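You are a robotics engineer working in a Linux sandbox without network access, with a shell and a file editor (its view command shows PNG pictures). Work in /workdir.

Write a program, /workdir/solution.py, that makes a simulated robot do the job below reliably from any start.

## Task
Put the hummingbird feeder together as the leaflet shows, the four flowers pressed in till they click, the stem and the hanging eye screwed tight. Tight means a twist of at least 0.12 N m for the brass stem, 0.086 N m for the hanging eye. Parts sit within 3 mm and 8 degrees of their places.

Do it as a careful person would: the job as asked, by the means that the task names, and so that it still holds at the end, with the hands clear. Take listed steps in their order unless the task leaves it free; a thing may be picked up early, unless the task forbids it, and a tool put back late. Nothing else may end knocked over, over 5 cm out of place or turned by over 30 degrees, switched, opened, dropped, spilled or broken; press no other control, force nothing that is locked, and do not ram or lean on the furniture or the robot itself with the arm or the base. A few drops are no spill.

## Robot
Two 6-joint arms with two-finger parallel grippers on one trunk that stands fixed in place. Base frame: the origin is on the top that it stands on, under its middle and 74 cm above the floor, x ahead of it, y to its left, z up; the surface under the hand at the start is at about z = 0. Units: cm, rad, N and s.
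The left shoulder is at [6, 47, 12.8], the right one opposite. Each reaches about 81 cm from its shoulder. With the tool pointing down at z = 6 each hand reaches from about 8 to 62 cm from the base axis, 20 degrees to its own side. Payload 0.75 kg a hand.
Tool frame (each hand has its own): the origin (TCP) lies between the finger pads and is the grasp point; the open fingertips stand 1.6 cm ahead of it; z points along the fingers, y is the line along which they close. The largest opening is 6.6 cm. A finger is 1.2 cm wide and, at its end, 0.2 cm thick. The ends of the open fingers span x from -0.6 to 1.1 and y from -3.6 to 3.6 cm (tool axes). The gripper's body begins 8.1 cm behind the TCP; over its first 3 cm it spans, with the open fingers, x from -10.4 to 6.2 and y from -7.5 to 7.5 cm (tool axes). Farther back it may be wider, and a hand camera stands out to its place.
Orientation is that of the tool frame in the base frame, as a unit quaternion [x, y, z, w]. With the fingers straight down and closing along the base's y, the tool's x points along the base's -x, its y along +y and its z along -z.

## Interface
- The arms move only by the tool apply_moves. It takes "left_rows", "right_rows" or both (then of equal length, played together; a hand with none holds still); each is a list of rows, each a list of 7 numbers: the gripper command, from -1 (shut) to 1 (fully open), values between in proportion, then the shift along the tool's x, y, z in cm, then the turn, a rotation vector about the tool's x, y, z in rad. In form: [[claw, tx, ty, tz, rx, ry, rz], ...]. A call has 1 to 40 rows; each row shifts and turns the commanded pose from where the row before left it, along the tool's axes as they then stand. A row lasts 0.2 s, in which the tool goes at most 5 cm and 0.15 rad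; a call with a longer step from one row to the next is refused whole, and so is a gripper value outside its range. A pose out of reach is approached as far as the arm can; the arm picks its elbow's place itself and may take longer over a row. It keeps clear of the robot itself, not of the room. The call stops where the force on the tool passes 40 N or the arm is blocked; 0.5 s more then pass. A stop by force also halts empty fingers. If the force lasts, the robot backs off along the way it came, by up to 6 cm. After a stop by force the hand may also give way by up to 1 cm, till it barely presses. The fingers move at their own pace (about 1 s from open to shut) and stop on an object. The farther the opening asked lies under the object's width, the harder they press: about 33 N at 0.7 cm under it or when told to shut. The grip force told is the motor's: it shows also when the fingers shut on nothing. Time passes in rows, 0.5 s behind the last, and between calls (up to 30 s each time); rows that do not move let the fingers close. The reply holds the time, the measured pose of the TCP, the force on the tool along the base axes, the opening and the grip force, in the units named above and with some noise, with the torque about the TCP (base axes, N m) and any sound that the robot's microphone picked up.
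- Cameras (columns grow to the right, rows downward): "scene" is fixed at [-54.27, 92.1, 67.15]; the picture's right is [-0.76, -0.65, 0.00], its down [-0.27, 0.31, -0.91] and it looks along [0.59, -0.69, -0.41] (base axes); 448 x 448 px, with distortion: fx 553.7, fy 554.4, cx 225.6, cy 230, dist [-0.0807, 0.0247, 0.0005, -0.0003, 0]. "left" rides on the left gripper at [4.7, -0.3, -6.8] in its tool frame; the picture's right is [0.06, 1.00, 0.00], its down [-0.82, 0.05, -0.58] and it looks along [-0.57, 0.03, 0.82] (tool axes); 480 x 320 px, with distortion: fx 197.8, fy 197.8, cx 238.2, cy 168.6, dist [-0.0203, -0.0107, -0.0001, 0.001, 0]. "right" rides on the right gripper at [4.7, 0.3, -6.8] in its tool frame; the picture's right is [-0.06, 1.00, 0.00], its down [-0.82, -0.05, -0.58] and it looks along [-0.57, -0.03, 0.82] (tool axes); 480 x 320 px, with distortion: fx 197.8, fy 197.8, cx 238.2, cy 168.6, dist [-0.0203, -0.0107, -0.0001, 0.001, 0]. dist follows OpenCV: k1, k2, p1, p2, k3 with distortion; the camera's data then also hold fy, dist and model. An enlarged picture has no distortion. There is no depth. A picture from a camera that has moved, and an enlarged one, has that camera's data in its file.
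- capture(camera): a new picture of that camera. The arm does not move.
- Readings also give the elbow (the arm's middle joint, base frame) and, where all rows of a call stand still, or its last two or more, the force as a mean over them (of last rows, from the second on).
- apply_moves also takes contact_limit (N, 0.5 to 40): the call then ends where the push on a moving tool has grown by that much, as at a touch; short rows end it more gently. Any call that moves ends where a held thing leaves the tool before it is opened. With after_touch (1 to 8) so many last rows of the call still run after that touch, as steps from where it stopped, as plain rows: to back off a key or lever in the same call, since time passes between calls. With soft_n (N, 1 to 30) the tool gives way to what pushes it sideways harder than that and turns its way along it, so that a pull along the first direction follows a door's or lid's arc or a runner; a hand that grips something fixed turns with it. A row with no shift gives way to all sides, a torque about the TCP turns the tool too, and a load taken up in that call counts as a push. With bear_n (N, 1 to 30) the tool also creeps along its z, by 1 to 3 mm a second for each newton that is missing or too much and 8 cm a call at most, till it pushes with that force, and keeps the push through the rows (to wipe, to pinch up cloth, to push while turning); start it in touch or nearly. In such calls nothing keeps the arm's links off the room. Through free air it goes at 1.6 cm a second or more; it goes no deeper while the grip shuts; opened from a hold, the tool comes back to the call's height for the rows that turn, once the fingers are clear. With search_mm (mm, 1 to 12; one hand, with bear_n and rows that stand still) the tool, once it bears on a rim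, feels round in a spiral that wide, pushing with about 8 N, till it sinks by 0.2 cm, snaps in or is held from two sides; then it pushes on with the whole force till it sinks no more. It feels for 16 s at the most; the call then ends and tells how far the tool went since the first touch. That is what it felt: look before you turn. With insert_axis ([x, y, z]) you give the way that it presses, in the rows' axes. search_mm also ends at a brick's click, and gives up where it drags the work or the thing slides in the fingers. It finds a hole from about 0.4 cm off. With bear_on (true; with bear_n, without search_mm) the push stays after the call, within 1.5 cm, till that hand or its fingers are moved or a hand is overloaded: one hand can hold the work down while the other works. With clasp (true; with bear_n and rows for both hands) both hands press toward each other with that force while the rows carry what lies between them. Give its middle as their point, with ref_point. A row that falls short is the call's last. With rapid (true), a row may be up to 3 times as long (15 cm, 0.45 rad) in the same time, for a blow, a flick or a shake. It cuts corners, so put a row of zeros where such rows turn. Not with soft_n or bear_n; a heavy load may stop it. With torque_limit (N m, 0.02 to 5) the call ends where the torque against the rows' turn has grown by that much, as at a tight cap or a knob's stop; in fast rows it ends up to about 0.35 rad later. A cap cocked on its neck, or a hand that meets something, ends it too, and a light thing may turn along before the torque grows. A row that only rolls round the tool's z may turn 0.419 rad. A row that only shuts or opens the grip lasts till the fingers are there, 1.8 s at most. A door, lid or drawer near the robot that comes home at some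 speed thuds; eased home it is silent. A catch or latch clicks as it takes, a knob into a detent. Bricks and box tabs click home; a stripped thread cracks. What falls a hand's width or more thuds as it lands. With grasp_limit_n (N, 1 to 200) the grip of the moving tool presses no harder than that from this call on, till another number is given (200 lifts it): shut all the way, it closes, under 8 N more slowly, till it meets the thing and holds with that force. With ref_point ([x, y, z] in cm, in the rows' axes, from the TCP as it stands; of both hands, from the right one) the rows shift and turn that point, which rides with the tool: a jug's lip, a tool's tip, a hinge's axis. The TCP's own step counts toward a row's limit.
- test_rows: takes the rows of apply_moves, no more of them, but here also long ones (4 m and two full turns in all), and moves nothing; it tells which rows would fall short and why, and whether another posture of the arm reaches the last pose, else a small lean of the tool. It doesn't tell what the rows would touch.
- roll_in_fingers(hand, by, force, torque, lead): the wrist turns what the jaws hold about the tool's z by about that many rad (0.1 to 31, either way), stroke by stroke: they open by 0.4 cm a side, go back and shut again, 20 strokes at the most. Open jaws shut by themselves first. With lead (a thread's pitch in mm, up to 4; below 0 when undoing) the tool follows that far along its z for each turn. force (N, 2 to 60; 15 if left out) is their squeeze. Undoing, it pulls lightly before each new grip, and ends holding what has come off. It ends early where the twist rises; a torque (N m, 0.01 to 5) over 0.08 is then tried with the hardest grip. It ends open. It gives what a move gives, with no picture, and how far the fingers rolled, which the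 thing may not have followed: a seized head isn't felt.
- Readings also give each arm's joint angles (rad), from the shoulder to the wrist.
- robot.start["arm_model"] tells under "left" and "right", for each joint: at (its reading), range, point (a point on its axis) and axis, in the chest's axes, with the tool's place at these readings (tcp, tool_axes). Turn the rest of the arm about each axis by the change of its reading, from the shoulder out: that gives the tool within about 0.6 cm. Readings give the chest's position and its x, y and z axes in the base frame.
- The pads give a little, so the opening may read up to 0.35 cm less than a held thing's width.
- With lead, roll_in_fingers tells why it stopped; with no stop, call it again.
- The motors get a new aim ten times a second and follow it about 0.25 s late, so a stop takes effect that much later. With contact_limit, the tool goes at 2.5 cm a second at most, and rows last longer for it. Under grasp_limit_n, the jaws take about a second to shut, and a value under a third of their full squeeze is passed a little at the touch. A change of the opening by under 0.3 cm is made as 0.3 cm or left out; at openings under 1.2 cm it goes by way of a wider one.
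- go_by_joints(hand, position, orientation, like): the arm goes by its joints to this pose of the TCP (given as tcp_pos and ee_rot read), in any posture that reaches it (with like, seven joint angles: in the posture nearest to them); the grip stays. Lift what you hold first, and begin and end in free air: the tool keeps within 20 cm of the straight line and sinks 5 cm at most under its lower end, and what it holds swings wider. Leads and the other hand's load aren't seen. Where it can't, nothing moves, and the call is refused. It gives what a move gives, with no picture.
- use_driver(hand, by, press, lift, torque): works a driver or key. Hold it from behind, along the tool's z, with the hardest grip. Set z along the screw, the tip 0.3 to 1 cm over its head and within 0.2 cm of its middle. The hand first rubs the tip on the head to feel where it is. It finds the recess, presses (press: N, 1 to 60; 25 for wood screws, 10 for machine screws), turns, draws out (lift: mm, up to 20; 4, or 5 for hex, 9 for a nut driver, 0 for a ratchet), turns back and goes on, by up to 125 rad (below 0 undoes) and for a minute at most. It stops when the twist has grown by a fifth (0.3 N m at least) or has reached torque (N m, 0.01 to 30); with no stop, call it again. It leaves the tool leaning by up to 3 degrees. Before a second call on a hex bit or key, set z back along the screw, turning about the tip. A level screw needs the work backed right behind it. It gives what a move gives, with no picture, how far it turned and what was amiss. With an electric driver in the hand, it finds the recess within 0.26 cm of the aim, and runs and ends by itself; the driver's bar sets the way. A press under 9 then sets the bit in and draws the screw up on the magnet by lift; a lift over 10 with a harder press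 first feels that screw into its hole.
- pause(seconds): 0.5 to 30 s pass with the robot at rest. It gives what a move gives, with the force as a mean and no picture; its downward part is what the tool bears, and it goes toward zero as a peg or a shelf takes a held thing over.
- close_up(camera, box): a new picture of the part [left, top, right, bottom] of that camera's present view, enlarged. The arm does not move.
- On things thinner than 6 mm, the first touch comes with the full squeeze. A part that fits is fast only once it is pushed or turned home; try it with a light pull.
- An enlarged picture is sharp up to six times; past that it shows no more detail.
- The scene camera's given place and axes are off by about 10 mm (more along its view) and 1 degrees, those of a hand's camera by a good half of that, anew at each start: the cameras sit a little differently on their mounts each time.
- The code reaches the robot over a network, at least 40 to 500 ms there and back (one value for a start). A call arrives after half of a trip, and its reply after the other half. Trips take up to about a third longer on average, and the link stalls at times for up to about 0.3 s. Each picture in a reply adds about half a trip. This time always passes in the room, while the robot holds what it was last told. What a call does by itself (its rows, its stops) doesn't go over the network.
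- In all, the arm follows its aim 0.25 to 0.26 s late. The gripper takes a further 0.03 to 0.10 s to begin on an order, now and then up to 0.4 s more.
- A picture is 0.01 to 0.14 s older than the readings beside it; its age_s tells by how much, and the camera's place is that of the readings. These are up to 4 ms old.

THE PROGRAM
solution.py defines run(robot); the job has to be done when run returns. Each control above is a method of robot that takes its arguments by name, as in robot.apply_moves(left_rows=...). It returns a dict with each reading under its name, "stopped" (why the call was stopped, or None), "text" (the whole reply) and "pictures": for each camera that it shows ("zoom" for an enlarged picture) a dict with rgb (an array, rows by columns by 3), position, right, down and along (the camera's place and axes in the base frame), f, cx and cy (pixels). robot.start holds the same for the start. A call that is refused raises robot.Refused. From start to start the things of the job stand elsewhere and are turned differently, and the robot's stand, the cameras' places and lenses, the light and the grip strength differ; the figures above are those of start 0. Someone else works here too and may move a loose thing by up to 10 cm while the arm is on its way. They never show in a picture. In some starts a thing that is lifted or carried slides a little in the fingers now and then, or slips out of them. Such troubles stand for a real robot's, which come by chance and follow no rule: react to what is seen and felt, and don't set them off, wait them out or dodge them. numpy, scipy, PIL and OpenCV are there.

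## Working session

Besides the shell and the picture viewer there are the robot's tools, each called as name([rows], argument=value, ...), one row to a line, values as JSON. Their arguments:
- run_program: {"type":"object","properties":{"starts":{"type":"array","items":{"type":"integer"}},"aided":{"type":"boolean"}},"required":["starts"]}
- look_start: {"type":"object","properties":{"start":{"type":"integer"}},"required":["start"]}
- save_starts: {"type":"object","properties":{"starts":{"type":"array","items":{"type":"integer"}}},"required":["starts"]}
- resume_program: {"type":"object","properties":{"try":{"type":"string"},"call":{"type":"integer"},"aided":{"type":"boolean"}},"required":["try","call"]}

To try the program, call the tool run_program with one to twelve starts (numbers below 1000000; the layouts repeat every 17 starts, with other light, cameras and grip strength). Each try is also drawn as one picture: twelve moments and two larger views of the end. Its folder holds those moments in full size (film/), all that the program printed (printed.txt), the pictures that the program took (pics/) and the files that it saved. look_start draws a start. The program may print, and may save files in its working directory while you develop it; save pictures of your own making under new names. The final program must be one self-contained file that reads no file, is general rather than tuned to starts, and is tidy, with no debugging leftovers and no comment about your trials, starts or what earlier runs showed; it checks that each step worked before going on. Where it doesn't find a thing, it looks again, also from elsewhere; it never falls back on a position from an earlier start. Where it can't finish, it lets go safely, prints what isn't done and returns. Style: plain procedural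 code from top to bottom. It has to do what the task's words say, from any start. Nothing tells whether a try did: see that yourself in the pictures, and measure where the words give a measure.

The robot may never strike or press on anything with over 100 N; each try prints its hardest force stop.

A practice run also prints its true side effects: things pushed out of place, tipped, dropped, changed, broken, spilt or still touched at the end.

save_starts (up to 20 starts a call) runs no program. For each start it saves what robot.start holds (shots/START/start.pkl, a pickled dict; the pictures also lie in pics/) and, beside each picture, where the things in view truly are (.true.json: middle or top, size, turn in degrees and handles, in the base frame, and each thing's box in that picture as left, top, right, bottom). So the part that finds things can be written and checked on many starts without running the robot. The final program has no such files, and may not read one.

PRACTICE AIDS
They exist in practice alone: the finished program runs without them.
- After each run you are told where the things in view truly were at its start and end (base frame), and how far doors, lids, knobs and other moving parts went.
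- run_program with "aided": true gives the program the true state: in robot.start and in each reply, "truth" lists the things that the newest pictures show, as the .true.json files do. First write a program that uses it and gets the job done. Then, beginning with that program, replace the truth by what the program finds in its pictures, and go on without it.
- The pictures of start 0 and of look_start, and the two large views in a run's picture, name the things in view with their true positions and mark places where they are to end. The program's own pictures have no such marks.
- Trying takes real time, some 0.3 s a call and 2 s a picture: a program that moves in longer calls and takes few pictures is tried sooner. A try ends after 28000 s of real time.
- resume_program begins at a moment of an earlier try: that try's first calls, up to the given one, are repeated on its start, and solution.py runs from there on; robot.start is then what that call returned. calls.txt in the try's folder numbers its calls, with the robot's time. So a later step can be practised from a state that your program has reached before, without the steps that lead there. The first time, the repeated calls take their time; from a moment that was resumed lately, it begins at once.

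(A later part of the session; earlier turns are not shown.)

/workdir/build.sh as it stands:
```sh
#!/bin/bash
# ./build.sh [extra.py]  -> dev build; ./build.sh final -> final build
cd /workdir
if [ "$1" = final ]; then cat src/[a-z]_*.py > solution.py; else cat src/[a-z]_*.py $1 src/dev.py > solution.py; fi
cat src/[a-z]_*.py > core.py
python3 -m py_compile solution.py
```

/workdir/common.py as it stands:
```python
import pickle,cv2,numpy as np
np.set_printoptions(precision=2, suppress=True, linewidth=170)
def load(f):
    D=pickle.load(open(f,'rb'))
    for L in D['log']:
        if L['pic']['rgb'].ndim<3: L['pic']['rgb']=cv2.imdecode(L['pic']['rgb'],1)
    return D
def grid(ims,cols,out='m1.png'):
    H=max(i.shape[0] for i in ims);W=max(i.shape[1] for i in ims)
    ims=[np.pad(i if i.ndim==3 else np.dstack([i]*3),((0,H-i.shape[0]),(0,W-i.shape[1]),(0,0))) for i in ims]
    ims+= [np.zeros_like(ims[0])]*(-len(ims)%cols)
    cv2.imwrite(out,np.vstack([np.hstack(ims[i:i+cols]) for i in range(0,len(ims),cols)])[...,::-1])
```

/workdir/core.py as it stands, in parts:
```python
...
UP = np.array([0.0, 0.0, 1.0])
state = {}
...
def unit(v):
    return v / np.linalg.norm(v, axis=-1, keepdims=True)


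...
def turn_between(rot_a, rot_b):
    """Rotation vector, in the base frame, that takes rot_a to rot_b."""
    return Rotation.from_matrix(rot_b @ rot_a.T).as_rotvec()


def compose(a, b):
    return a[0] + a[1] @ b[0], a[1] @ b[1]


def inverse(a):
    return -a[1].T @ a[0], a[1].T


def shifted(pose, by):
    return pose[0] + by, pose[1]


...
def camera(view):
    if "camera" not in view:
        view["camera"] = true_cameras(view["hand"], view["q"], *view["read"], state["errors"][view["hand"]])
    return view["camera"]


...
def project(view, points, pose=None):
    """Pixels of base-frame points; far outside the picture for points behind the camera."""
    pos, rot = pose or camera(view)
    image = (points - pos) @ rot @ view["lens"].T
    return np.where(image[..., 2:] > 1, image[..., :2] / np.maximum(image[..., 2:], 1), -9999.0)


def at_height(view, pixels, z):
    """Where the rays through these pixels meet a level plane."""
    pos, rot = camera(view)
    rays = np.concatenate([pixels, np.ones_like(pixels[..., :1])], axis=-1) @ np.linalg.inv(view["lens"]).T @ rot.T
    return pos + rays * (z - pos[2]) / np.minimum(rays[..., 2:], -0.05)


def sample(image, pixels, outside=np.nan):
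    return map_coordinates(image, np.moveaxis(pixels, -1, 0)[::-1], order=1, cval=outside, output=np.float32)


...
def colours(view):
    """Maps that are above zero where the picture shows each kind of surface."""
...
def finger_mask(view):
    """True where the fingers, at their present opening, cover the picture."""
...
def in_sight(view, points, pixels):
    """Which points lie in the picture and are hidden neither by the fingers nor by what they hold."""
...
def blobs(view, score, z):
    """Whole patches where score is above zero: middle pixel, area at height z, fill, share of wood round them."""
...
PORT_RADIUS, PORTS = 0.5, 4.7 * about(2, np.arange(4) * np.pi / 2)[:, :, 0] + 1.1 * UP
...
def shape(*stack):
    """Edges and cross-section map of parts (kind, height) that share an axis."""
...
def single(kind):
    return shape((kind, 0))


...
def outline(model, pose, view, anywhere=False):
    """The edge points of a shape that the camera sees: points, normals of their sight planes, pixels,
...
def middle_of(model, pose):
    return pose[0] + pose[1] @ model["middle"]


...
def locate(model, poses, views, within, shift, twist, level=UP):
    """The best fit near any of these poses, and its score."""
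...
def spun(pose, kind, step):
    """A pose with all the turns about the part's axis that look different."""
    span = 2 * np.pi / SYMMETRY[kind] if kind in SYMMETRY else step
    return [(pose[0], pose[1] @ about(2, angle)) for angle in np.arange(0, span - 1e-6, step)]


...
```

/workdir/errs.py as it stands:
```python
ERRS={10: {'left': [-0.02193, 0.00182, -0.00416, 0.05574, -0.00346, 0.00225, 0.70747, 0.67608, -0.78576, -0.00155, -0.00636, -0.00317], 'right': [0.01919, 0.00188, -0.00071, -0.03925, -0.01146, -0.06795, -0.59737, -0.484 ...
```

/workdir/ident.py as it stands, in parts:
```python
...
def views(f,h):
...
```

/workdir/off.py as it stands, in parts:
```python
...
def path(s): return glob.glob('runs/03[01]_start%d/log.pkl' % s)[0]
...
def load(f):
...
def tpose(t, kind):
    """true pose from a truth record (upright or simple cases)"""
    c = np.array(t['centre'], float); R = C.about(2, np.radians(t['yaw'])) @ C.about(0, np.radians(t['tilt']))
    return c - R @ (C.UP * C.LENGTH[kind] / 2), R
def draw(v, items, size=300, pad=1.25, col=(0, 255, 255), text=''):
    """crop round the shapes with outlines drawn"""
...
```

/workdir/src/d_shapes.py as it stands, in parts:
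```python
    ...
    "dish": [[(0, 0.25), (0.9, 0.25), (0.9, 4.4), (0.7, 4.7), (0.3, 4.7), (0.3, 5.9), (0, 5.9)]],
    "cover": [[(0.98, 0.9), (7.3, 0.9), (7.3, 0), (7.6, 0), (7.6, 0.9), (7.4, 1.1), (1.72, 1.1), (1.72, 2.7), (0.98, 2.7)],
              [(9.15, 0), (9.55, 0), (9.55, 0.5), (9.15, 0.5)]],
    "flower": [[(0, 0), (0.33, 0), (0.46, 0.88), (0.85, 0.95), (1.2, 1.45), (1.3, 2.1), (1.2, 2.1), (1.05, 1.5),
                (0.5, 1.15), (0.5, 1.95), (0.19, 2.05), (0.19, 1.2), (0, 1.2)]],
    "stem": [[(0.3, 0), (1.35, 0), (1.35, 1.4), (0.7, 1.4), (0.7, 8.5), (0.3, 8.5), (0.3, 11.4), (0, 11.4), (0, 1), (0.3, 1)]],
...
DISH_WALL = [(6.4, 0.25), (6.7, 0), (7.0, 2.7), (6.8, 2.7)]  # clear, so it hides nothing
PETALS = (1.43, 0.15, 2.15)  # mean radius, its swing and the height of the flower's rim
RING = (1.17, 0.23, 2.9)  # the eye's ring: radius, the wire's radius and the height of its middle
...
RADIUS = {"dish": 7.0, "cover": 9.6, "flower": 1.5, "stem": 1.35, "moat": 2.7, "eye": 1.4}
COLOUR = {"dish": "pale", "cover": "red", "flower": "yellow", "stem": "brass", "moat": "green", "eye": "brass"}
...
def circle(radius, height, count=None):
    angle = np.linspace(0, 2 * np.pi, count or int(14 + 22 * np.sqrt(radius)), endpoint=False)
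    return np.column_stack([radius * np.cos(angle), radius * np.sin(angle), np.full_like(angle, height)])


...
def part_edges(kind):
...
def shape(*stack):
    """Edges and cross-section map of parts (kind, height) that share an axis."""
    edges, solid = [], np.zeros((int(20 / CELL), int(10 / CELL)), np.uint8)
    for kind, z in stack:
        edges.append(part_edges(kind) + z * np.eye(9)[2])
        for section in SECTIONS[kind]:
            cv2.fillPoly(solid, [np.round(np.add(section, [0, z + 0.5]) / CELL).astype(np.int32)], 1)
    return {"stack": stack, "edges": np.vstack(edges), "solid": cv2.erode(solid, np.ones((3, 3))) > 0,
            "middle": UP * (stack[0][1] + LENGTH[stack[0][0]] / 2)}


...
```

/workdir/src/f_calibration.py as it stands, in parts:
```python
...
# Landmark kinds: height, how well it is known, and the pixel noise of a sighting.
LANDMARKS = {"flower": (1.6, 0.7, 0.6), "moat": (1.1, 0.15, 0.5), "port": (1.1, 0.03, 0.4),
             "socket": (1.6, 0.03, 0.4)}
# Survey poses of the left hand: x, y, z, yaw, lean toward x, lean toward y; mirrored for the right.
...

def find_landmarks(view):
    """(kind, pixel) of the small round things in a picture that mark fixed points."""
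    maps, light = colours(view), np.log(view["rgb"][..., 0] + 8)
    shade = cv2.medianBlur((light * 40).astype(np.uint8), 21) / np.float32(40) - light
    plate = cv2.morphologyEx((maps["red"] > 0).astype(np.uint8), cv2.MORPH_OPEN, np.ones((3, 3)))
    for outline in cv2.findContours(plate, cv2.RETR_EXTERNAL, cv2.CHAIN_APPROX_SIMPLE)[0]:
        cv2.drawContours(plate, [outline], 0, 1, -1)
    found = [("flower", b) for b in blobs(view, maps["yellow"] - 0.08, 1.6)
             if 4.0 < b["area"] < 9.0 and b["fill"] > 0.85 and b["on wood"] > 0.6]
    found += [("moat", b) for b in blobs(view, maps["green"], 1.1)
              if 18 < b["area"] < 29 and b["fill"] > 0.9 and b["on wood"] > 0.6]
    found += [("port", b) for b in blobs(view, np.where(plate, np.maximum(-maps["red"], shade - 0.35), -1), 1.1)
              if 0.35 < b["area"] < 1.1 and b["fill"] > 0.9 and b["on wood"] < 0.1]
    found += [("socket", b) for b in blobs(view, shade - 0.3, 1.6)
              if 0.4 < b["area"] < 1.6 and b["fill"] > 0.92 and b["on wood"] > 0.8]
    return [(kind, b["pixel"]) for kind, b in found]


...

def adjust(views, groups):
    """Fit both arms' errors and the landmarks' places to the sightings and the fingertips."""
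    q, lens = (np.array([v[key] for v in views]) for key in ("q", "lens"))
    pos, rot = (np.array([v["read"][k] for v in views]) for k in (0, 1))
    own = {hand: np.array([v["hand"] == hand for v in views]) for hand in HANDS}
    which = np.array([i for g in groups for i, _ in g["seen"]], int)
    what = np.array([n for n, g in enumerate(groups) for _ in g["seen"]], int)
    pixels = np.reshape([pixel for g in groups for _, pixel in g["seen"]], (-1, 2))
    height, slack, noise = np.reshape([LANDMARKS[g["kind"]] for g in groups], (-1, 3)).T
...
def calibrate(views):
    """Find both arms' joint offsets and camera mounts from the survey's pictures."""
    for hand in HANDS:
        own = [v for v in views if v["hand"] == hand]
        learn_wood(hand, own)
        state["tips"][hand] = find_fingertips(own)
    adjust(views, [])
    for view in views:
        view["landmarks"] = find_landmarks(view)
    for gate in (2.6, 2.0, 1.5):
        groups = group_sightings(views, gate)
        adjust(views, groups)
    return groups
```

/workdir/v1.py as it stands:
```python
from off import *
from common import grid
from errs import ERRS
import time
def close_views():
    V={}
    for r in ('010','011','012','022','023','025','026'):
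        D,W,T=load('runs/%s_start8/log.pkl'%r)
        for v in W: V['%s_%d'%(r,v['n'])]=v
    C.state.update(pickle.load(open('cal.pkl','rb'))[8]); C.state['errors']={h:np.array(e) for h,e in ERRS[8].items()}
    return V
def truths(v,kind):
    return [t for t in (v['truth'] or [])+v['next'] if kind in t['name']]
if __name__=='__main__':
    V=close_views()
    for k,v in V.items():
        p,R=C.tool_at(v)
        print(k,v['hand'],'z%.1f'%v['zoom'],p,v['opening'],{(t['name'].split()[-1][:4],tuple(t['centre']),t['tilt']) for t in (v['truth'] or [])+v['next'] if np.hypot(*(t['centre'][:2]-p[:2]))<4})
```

View /workdir/m1.png

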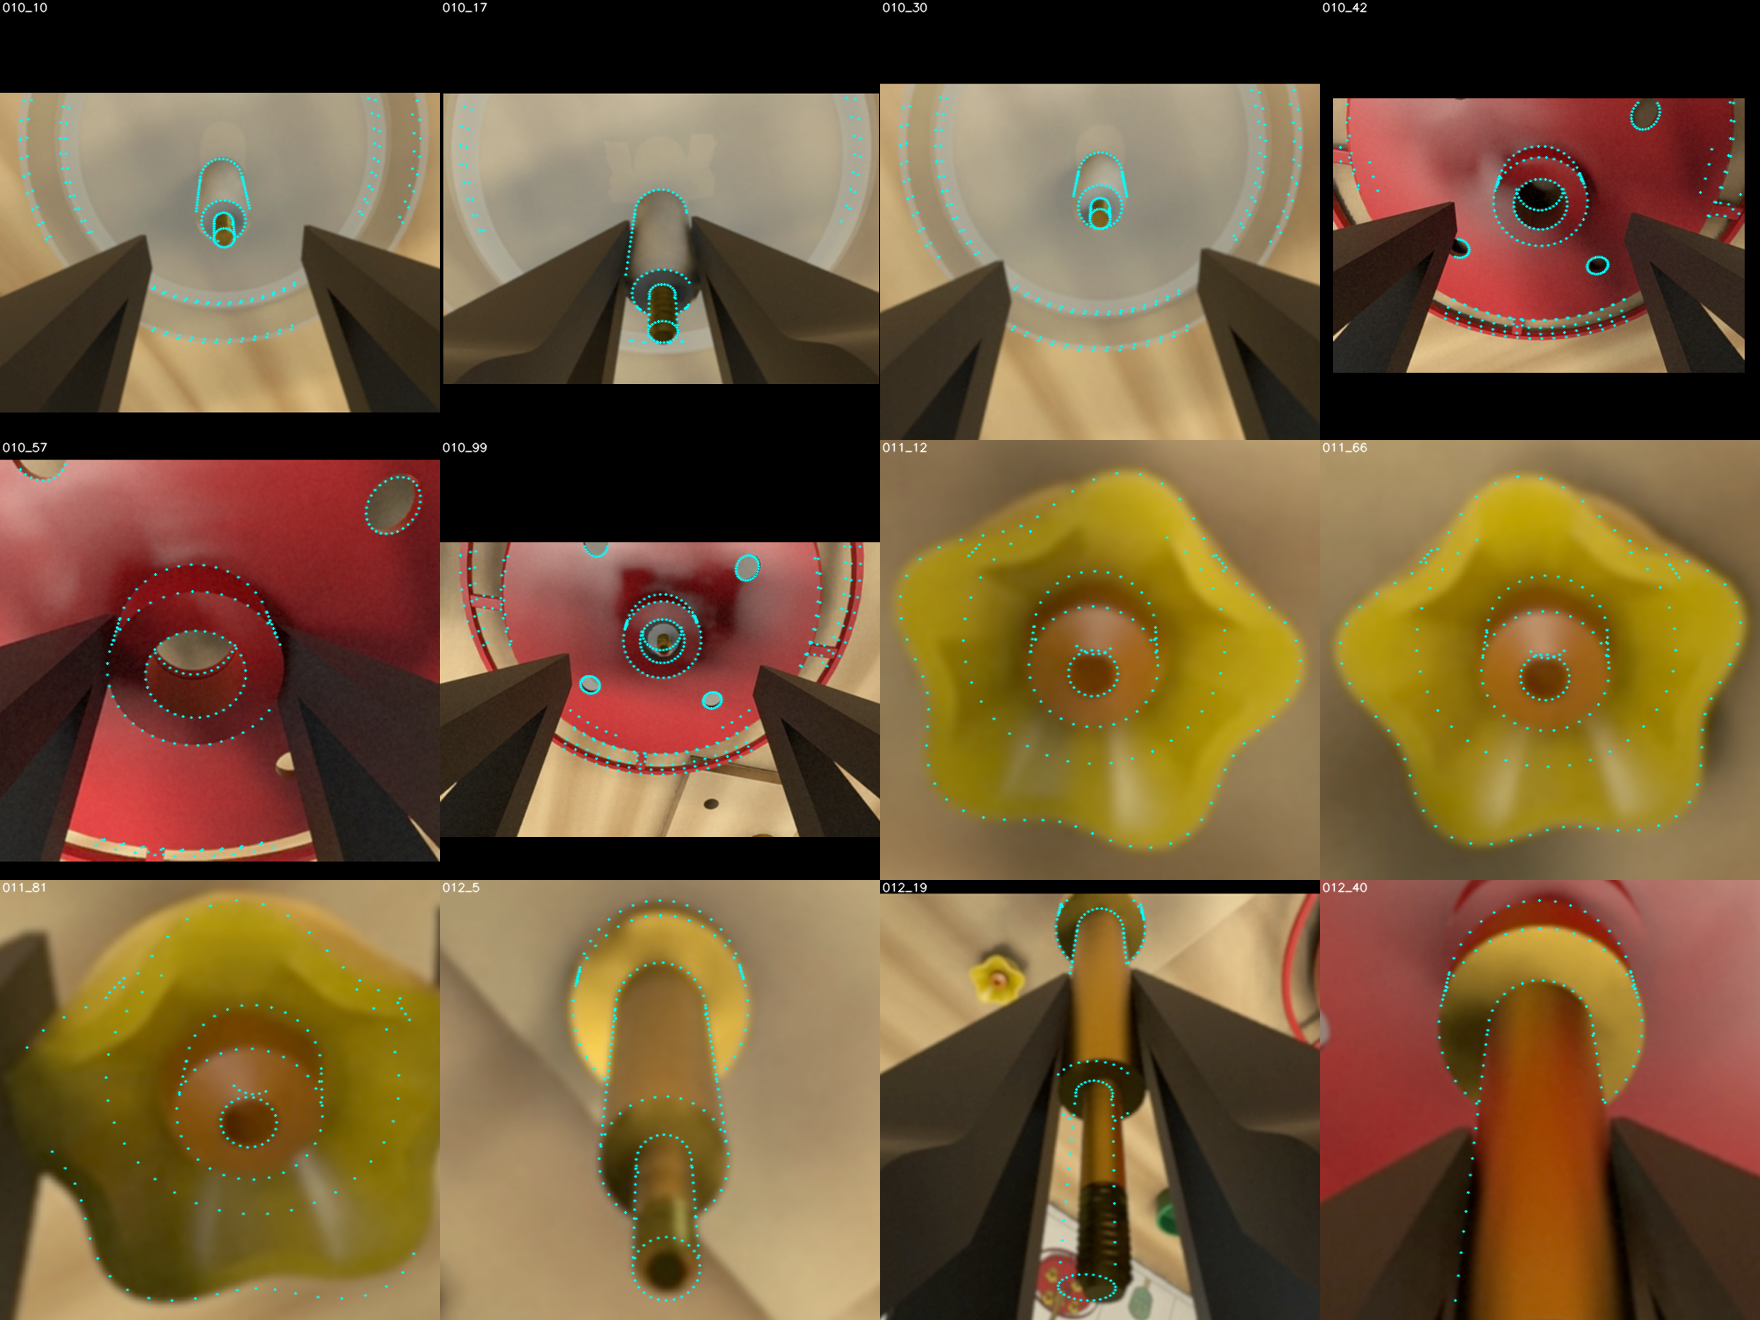

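View /workdir/m2.png

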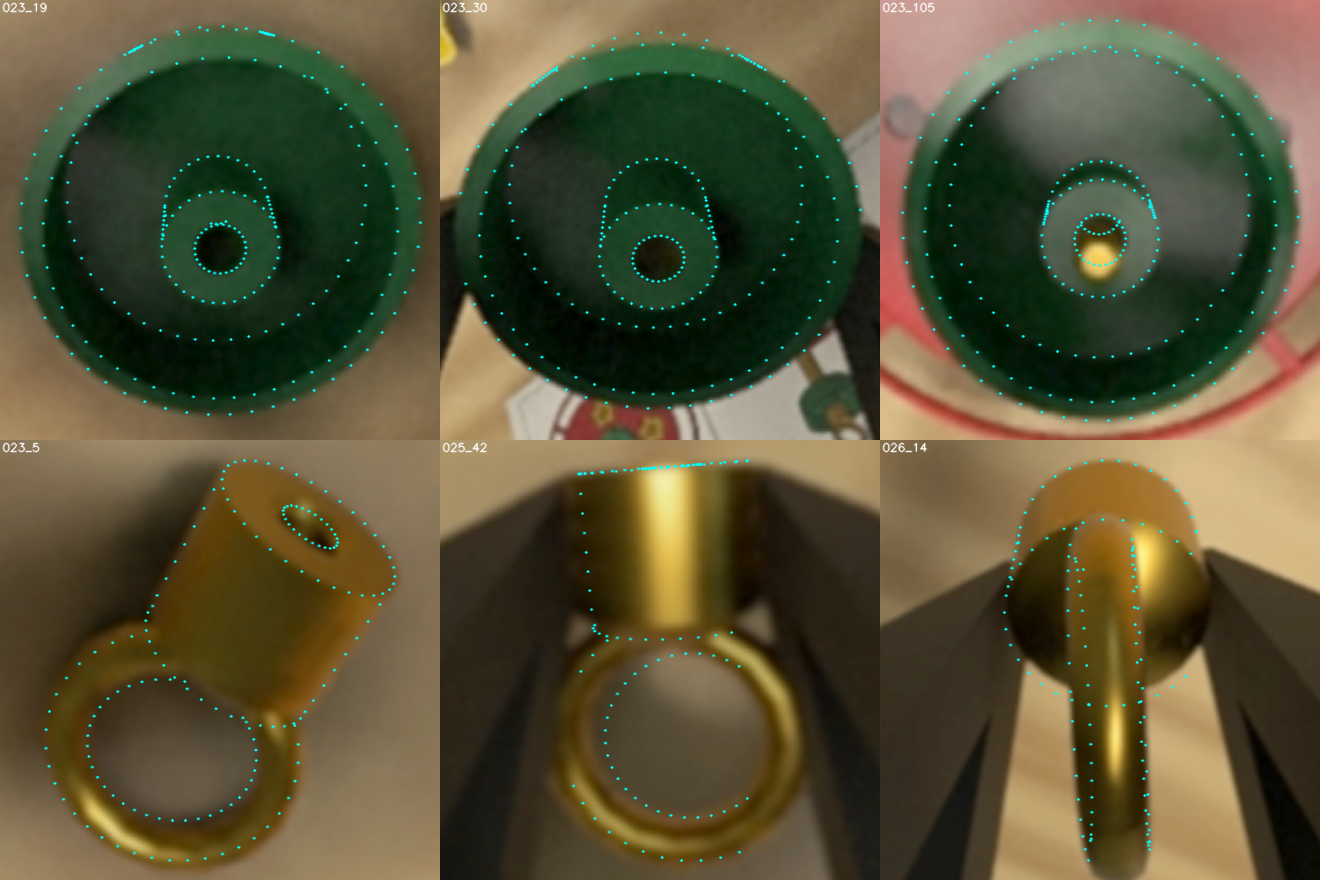

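```bash
cd /workdir && cat > v3.py <<'E'
from v1 import *
V=close_views()
ims=[]
base=C.shape(("cover",2.1),("dish",0))
for k in ('011_54','012_30','012_58','022_23','023_105','026_67','026_76','026_86'):
    v=V[k]; T=v['truth'] or v['next']; t=truths(v,'cover')[0]; g=tpose(t,'cover'); g=C.shifted(g,-2.1*C.UP)
    f,q=C.locate(base,[g],[v],1.0,0.5,[0.06,0.06,0.15]); items=[(base,f)]
    print(k,'feeder q %.2f'%q,f[0]-g[0],np.degrees(C.turn_between(g[1],f[1])))
    for kind,z in (('flower',2.3),('stem',4.8),('moat',13.3),('eye',15.3)):
        for t in truths(v,kind)[:4]:
            if abs(t['foot_top_z'][0]-z)>0.7: continue
            p=tpose(t,kind); rel=C.compose(C.inverse(g),p)
            if kind=='flower': rel=(C.PORTS[np.linalg.norm(C.PORTS-rel[0],axis=1).argmin()]*[1,1,0]+2.3*C.UP,rel[1])
            else: rel=(rel[0]*[0,0,1],rel[1])
            p=C.compose(f,rel); m=C.single(kind)
            if len(C.outline(m,p,v)[0])<30: continue
            h,q=C.locate(m,C.spun(p,kind,0.2),[v],0.6,1.0,[0.003,0.003,0.15]); items.append((m,h))
            d=h[0]-p[0]; ray=C.middle_of(m,p)-C.camera(v)[0]
            print('    ',kind,'q %.2f'%q,d,'scale %.3f'%(1+d@ray/(ray@ray)),'lateral %.2f'%np.linalg.norm(np.cross(d,C.unit(ray))))
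    ims.append(draw(v,items,size=580,pad=1.0,text=k))
grid(ims[:6],3)
E
python3 v3.py
```

```text
011_54 feeder q 0.66 [-0.01  0.09  0.17] [ 0.23 -0.1   0.35]
     flower q 0.72 [-0.14 -0.17  0.6 ] scale 0.966 lateral 0.07
012_30 feeder q 0.51 [-0.1   0.03  0.27] [ 0.32 -0.1  -0.09]
     flower q 0.69 [-0.03 -0.07  0.43] scale 0.977 lateral 0.05
012_58 feeder q 0.25 [ 0.59 -0.73 -0.09] [-0.   -0.75  0.35]
     flower q 0.22 [-0.25 -0.19  0.36] scale 0.982 lateral 0.34
     stem q 0.44 [-0.24  0.39  0.26] scale 0.951 lateral 0.25
     stem q 0.44 [-0.24  0.39  0.26] scale 0.951 lateral 0.25
022_23 feeder q 0.29 [-0.08  0.17  0.08] [ 0.88 -0.3   0.53]
     flower q 0.53 [-0.06 -0.46  0.49] scale 0.930 lateral 0.11
     stem q 0.24 [-0.24  1.2  -0.05] scale 1.121 lateral 0.07
     stem q 0.24 [-0.24  1.2  -0.05] scale 1.121 lateral 0.07
023_105 feeder q 0.50 [-0.16 -0.07 -0.03] [0.72 0.87 0.08]
     flower q 0.28 [-0.23 -0.02 -0.15] scale 1.005 lateral 0.24
     stem q 0.31 [-0.38  0.56  0.86] scale 0.945 lateral 0.51
     stem q 0.31 [-0.38  0.56  0.86] scale 0.945 lateral 0.51
     moat q 0.74 [-0.2   0.28  0.05] scale 0.990 lateral 0.32
     moat q 0.74 [-0.2   0.28  0.05] scale 0.990 lateral 0.32
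026_67 feeder q 0.36 [0.05 0.05 0.12] [ 0.78 -0.4  -0.4 ]
     flower q 0.60 [0.11 0.12 0.93] scale 0.956 lateral 0.08
     stem q 0.26 [-0.44 -0.11 -0.33] scale 1.031 lateral 0.36
     stem q 0.26 [-0.44 -0.11 -0.33] scale 1.031 lateral 0.36
     moat q 0.48 [-0.06  0.06  0.14] scale 0.990 lateral 0.13
     moat q 0.48 [-0.06  0.06  0.14] scale 0.990 lateral 0.13
     eye q 0.46 [0.04 0.02 0.16] scale 0.979 lateral 0.06
     eye q 0.48 [0.02 0.02 0.04] scale 0.994 lateral 0.02
026_76 feeder q 0.36 [ 0.03 -0.    0.23] [ 0.67 -0.57 -0.15]
     flower q 0.41 [ 0.23 -0.19  0.91] scale 0.956 lateral 0.05
     stem q 0.19 [-0.42 -0.26 -0.41] scale 1.035 lateral 0.40
     stem q 0.19 [-0.42 -0.26 -0.41] scale 1.035 lateral 0.40
     moat q 0.52 [ 0.2  -0.08  0.05] scale 0.988 lateral 0.18
     moat q 0.52 [ 0.2  -0.08  0.05] scale 0.988 lateral 0.18
     eye q 0.45 [ 0.25 -0.01  0.02] scale 0.979 lateral 0.20
     eye q 0.44 [ 0.26 -0.01 -0.06] scale 0.987 lateral 0.25
026_86 feeder q 0.36 [-0.1  -0.02  0.23] [-0.53 -0.22 -0.77]
     flower q 0.58 [ 0.08 -0.24  0.91] scale 0.956 lateral 0.03
     stem q 0.21 [0.13 0.46 0.21] scale 0.985 lateral 0.47
     stem q 0.21 [0.13 0.46 0.21] scale 0.985 lateral 0.47
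     moat q 0.49 [ 0.05 -0.41  0.01] scale 0.994 lateral 0.41
     moat q 0.49 [ 0.05 -0.41  0.01] scale 0.994 lateral 0.41
     eye q 0.43 [ 0.17 -0.36  0.08] scale 0.973 lateral 0.36
     eye q 0.43 [ 0.17 -0.36  0.08] scale 0.973 lateral 0.36
```

View /workdir/m1.png

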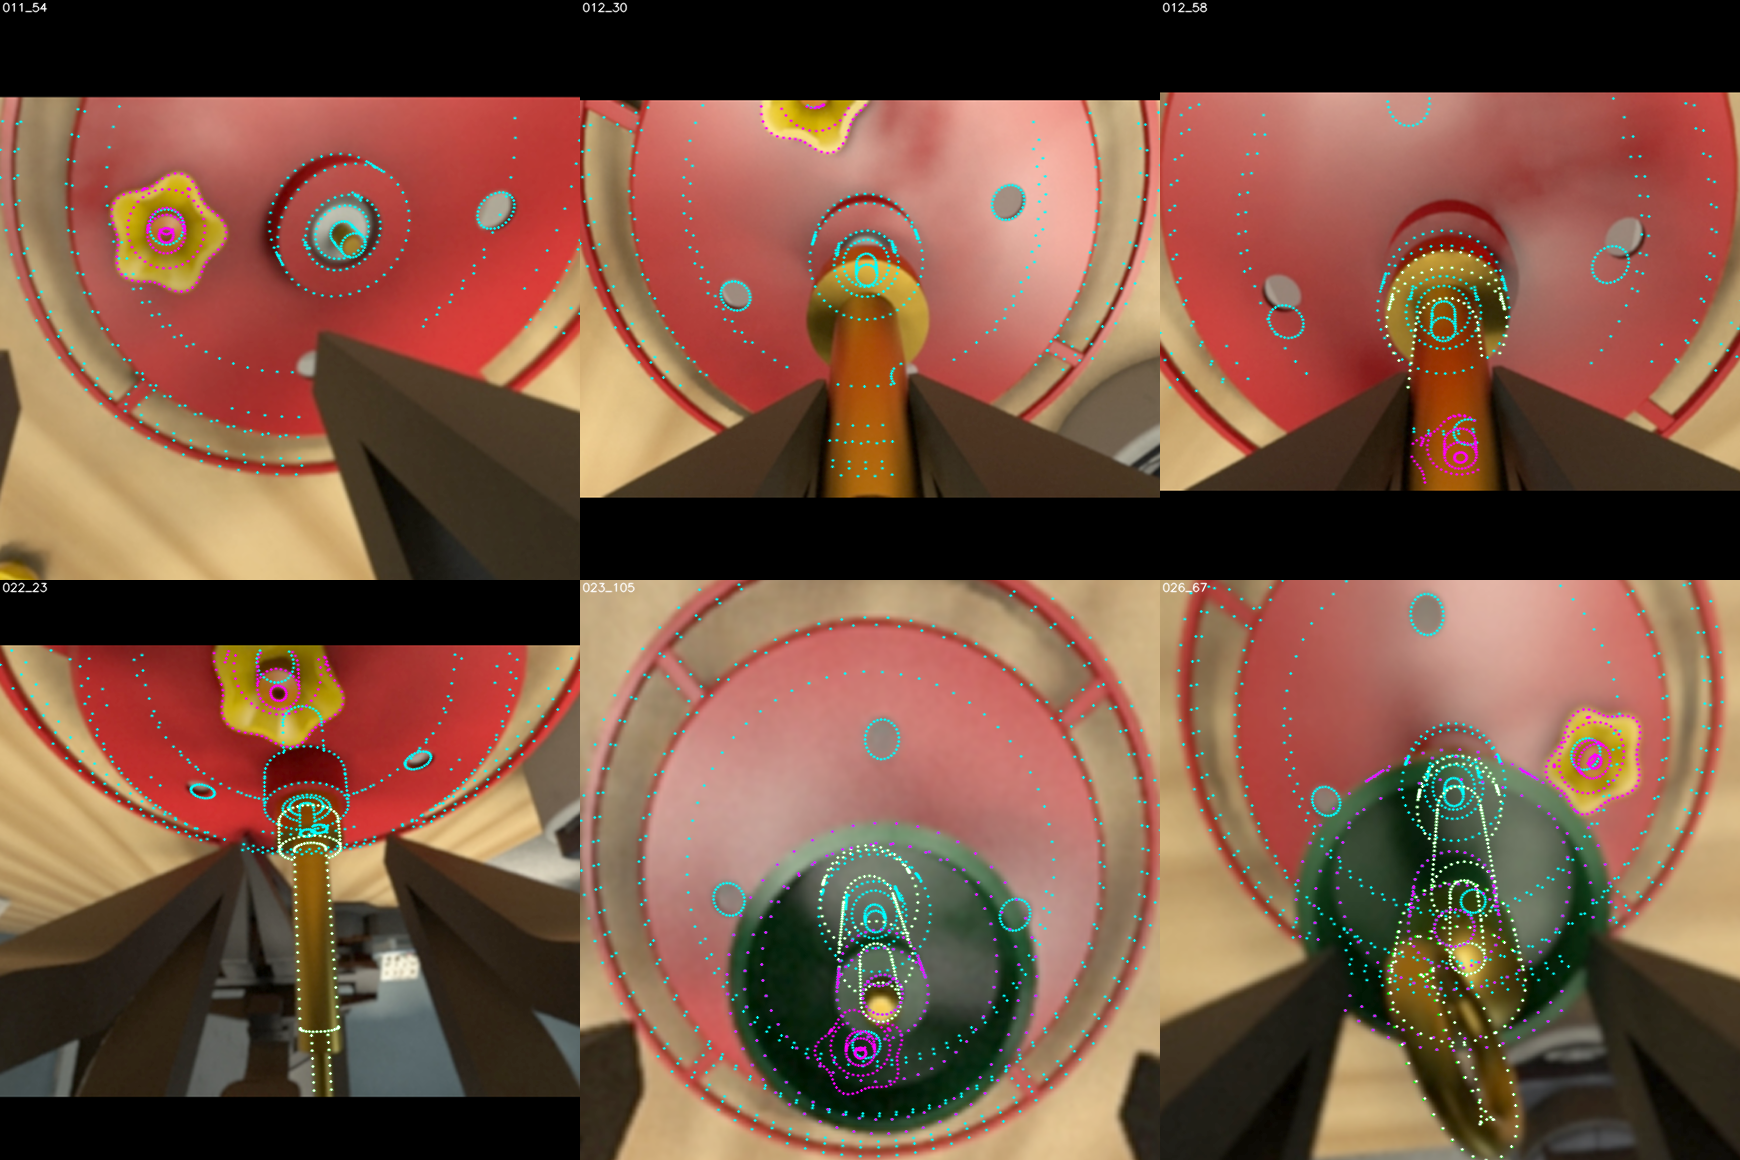

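```bash
cd /workdir && python3 - <<'E'
p='/workdir/src/d_shapes.py'; s=open(p).read()
s=s.replace("[(0.98, 0.9), (7.3, 0.9), (7.3, 0), (7.6, 0), (7.6, 0.9), (7.4, 1.1),","[(0.98, 0.9), (2, 0.9), (2, 0), (7.6, 0), (7.6, 0.9), (7.4, 1.1),")
s=s.replace("PETALS = (1.43, 0.15, 2.15)","PETALS = (1.485, 0.155, 2.15)").replace("(0.5, 1.15), (0.5, 1.95)","(0.52, 1.15), (0.52, 1.9)")
s=s.replace('''        edges.append(part_edges(kind) + z * np.eye(9)[2])
''','''        rows = part_edges(kind) + z * np.eye(9)[2]
        edges.append(rows[rows[:, 2] > 3] if kind == "dish" and len(stack) > 1 else rows)
''')
open(p,'w').write(s)
p='/workdir/src/f_calibration.py'; s=open(p).read()
s=s.replace('''LANDMARKS = {"flower": (1.6, 0.7, 0.6), "moat": (1.1, 0.15, 0.5), "port": (1.1, 0.03, 0.4),
             "socket": (1.6, 0.03, 0.4)}''','''LANDMARKS = {"cover": (1.35, 0.03, 0.3), "dish": (2.95, 0.1, 0.5), "moat": (1.0, 0.05, 0.4),
             "flower": (1.6, 0.7, 0.6), "socket": (1.6, 0.03, 0.4)}''')
a=s.index('def find_landmarks'); b=s.index('def adjust')
s=s[:a]+'''def on_wood(view, spot, radius):
    """The share of bare wood on a ring round a spot of the table, as far as it is in sight."""
    points = circle(radius, 0, 40) + spot * [1, 1, 0]
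    pixels = project(view, points)
    pixels = pixels[in_sight(view, points, pixels)]
    return np.sum(sample(colours(view)["wood"], pixels) > 0) / (len(pixels) + 4)


def find_big_part(view, kind):
    """Pixel of the middle of the cover, the dish or the moat, if this picture shows it well."""
    model, mask = single(kind), (colours(view)[COLOUR[kind]] > 0) & ~finger_mask(view)
    _, _, stats, middles = cv2.connectedComponentsWithStats(cv2.morphologyEx(np.uint8(mask), cv2.MORPH_OPEN, np.ones((3, 3))))
    fits = []
    for area, middle in zip(stats[1:, 4], middles[1:]):
        spot = at_height(view, middle, 1.0) - UP
        size = area * (np.linalg.norm(spot - camera(view)[0]) / view["lens"][0, 0]) ** 2 / (np.pi * RADIUS[kind] ** 2)
        if 0.15 < size < 1.6 and on_wood(view, spot, RADIUS[kind] + 2) > 0.5:
            pose, found = locate(model, spun((spot, np.eye(3)), kind, 0.15), [view], 0.5 * RADIUS[kind], 1.5, [0.05, 0.05, 0.1])
            fits.append((found * len(outline(model, pose, view)[0]) / len(outline(model, pose, view, True)[0]), pose))
    found, pose = max(fits, key=lambda each: each[0], default=(0, None))
    return [(kind, project(view, middle_of(model, pose)), found)] if found > 0.0 else []


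def find_landmarks(view):
    """(kind, pixel) of the things in a picture that mark fixed points."""
    light = np.log(view["rgb"][..., 0] + 8)
    shade = cv2.medianBlur((light * 40).astype(np.uint8), 21) / np.float32(40) - light
    found = [("flower", b["pixel"], 1) for b in blobs(view, colours(view)["yellow"] - 0.08, 1.6)
             if 4.0 < b["area"] < 9.0 and b["fill"] > 0.85 and b["on wood"] > 0.6]
    found += [("socket", b["pixel"], 1) for b in blobs(view, shade - 0.3, 1.6)
              if 0.4 < b["area"] < 1.6 and b["fill"] > 0.92 and b["on wood"] > 0.8]
    return found + [each for kind in ("cover", "dish", "moat") for each in find_big_part(view, kind)]


def group_sightings(views, gates):
    """Group the landmarks of all pictures by where they fall on the table."""
    groups = []
    for kind, gate in gates.items():
        seen = [(i, pixel) for i, view in enumerate(views) for k, pixel, q in view["landmarks"] if k == kind and q > 0.35]
        spots = np.reshape([at_height(views[i], pixel, LANDMARKS[kind][0]) for i, pixel in seen], (-1, 3))
        left = np.ones(len(seen), bool)
        while left.any():
            near = (np.linalg.norm(spots[:, None] - spots, axis=2) < gate) & left & left[:, None]
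            members = np.flatnonzero(near[near.sum(axis=1).argmax()])
            left[members] = False
            if len({seen[m][0] for m in members}) > 2:
                groups.append({"kind": kind, "point": np.median(spots[members], axis=0),
                               "seen": [seen[m] for m in members]})
    return groups


'''+s[b:]
s=s.replace('''    for gate in (2.6, 2.0, 1.5):
        groups = group_sightings(views, gate)
''','''    single_parts = dict.fromkeys(("cover", "dish", "moat"), 8.0)
    for gates in (single_parts, single_parts | {"flower": 2.2}, dict.fromkeys(LANDMARKS, 1.6), dict.fromkeys(LANDMARKS, 1.2)):
        groups = group_sightings(views, gates)
''')
open(p,'w').write(s)
E
cat > c2.py <<'E'
from off import *
import time
out={}; Q={k:([],[]) for k in ('cover','dish','moat')}
for s in map(int,sys.argv[1:]) if len(sys.argv)>1 else range(17):
    D,V,T=load(path(s)); t0=time.time()
    G=C.calibrate(V)
    line=[]
    for g in G:
        if g['kind']=='socket': line.append('s%d'%len(g['seen'])); continue
        d=g['point'][:2]-np.array([t['centre'] for t in T if g['kind'] in t['name']])[:,:2]; d=d[np.linalg.norm(d,axis=1).argmin()]
        line.append('%s%d:%.1f'%(g['kind'][0],len(g['seen']),np.linalg.norm(d)))
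    for v in V:
        for k,p,q in v['landmarks']:
            if k in Q:
                g=[g['point'] for g in G if g['kind']==k] or [np.array([t['centre'] for t in T if k in t['name']][0])]
                Q[k][int(np.linalg.norm(C.project(v,g[0])-p)>3)].append(q)
    print(s,'%.0fs'%(time.time()-t0),' '.join(line))
    out[s]={k:C.state[k] for k in('errors','wood','tips')}
for k,(a,b) in Q.items(): print(k,'good',len(a),np.percentile(a,[0,5,25,50,100]),'bad',len(b),np.sort(b)[-12:])
if len(out)==17: pickle.dump(out,open('cal.pkl','wb'))
E
./build.sh; python3 c2.py
```

```text
0 11s c9:0.8 d10:0.7 m3:0.9 f12:0.7 f12:0.5 f9:0.7 f7:0.6 s17 s16 s15 s13
1 11s c12:0.1 d9:0.1 d3:32.7 m4:0.3 f7:0.2 f6:0.2 f5:0.3 f4:0.4 s11 s7 s7 s6 s4
2 9s c13:0.5 d8:0.4 m7:0.4 f13:0.4 f10:0.2 f7:0.0 f5:0.3 s13 s13 s11 s9
3 8s c9:0.3 d10:0.2 m7:0.1 f10:0.1 f10:0.2 f8:0.1 f6:0.2 s15 s14 s13 s12
4 7s c9:0.2 d7:0.1 m6:0.2 f11:0.2 f9:0.1 f8:0.2 f6:0.1 s15 s14 s10 s9
5 8s c10:0.1 d10:0.2 m6:0.2 f12:0.3 f10:0.3 f9:0.4 f6:0.3 s15 s14 s13 s9
6 9s c10:0.3 d8:0.3 m7:0.3 f11:0.4 f10:0.4 f9:0.3 f7:0.2 s12 s9 s8 s5
7 15s c12:1.0 d8:0.9 m5:0.8 f9:0.6 f9:0.6 f8:0.6 f8:1.0 s11 s10 s10 s9
8 9s c10:0.4 d9:0.5 m6:0.4 f11:0.5 f11:0.4 f9:0.5 f6:0.4 s14 s13 s12 s12
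9 11s c6:0.2 d10:0.2 m5:0.3 f12:0.3 f10:0.2 f8:0.3 f6:0.3 s16 s15 s14 s12
10 10s c7:0.2 d12:0.3 m7:0.3 f13:0.3 f13:0.3 f9:0.3 f8:0.3 s13 s13 s12 s10
11 12s c10:0.2 d8:0.3 m8:0.3 f12:0.4 f12:0.4 f10:0.4 f8:0.4 s12 s12 s10 s8
12 13s c11:0.4 d9:0.3 m8:0.5 f15:0.3 f15:0.5 f14:0.4 f12:0.4 s13 s13 s12 s12
13 10s c10:0.9 d7:0.9 d4:26.7 m6:0.9 f12:0.9 f11:1.0 f7:1.0 f3:1.0 s10 s10 s9 s7
14 8s c11:0.2 d12:0.2 m7:0.2 f12:0.2 f9:0.3 f7:0.2 f6:0.2 s14 s12 s12 s11 s4
15 8s c9:0.2 d8:0.2 m4:0.3 f13:0.2 f8:0.3 f6:0.3 f6:0.3 s13 s13 s12 s10
16 8s c7:0.4 d8:0.2 m6:0.2 f11:0.4 f9:0.3 f7:0.3 f5:0.1 s8 s7 s5 s5
cover good 184 [0.11 0.29 0.49 0.63 0.82] bad 38 [0.15 0.15 0.17 0.25 0.25 0.27 0.27 0.27 0.31 0.31 0.34 0.36]
dish good 198 [0.11 0.15 0.37 0.49 0.66] bad 116 [0.47 0.47 0.48 0.49 0.5  0.51 0.51 0.52 0.52 0.52 0.53 0.56]
moat good 123 [0.12 0.16 0.53 0.7  0.81] bad 12 [0.04 0.05 0.06 0.06 0.07 0.12 0.14 0.16 0.16 0.21 0.41 0.46]
```

```bash
cd /workdir && cat > v4.py <<'E'
from off import *
from common import grid
cal=pickle.load(open('cal.pkl','rb'))
X,Y=np.meshgrid(np.arange(-15,62,0.25),np.arange(-55,55,0.25),indexing='ij')
ims=[]
for s in map(int,sys.argv[1:]):
    D,V,T=load(path(s)); C.state.update(cal[s])
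    P=np.stack([X,Y,X*0+1.2],-1).reshape(-1,3); acc=[]
    for v in V:
        px=C.project(v,P); ok=C.in_sight(v,P,px); ray=C.unit(P-C.camera(v)[0]); ok&=ray[:,2]<-0.55
        im=cv2.remap(v['rgb'],np.float32(px.reshape(*X.shape,2)),None,cv2.INTER_LINEAR)
        im[~ok.reshape(X.shape)]=np.nan; acc.append(im)
    n=np.isfinite(np.array(acc)[...,0]).sum(0)
    import warnings; warnings.simplefilter('ignore')
    med=np.nan_to_num(np.nanmedian(acc,axis=0)).clip(0,255).astype(np.uint8)
    med[n<2]//=3
    ims.append(med[::-1,::-1])
grid(ims,4)
E
python3 v4.py 0 1 3 6 7 9 11 13 14 16 12 5
```

```text
(no output)
```

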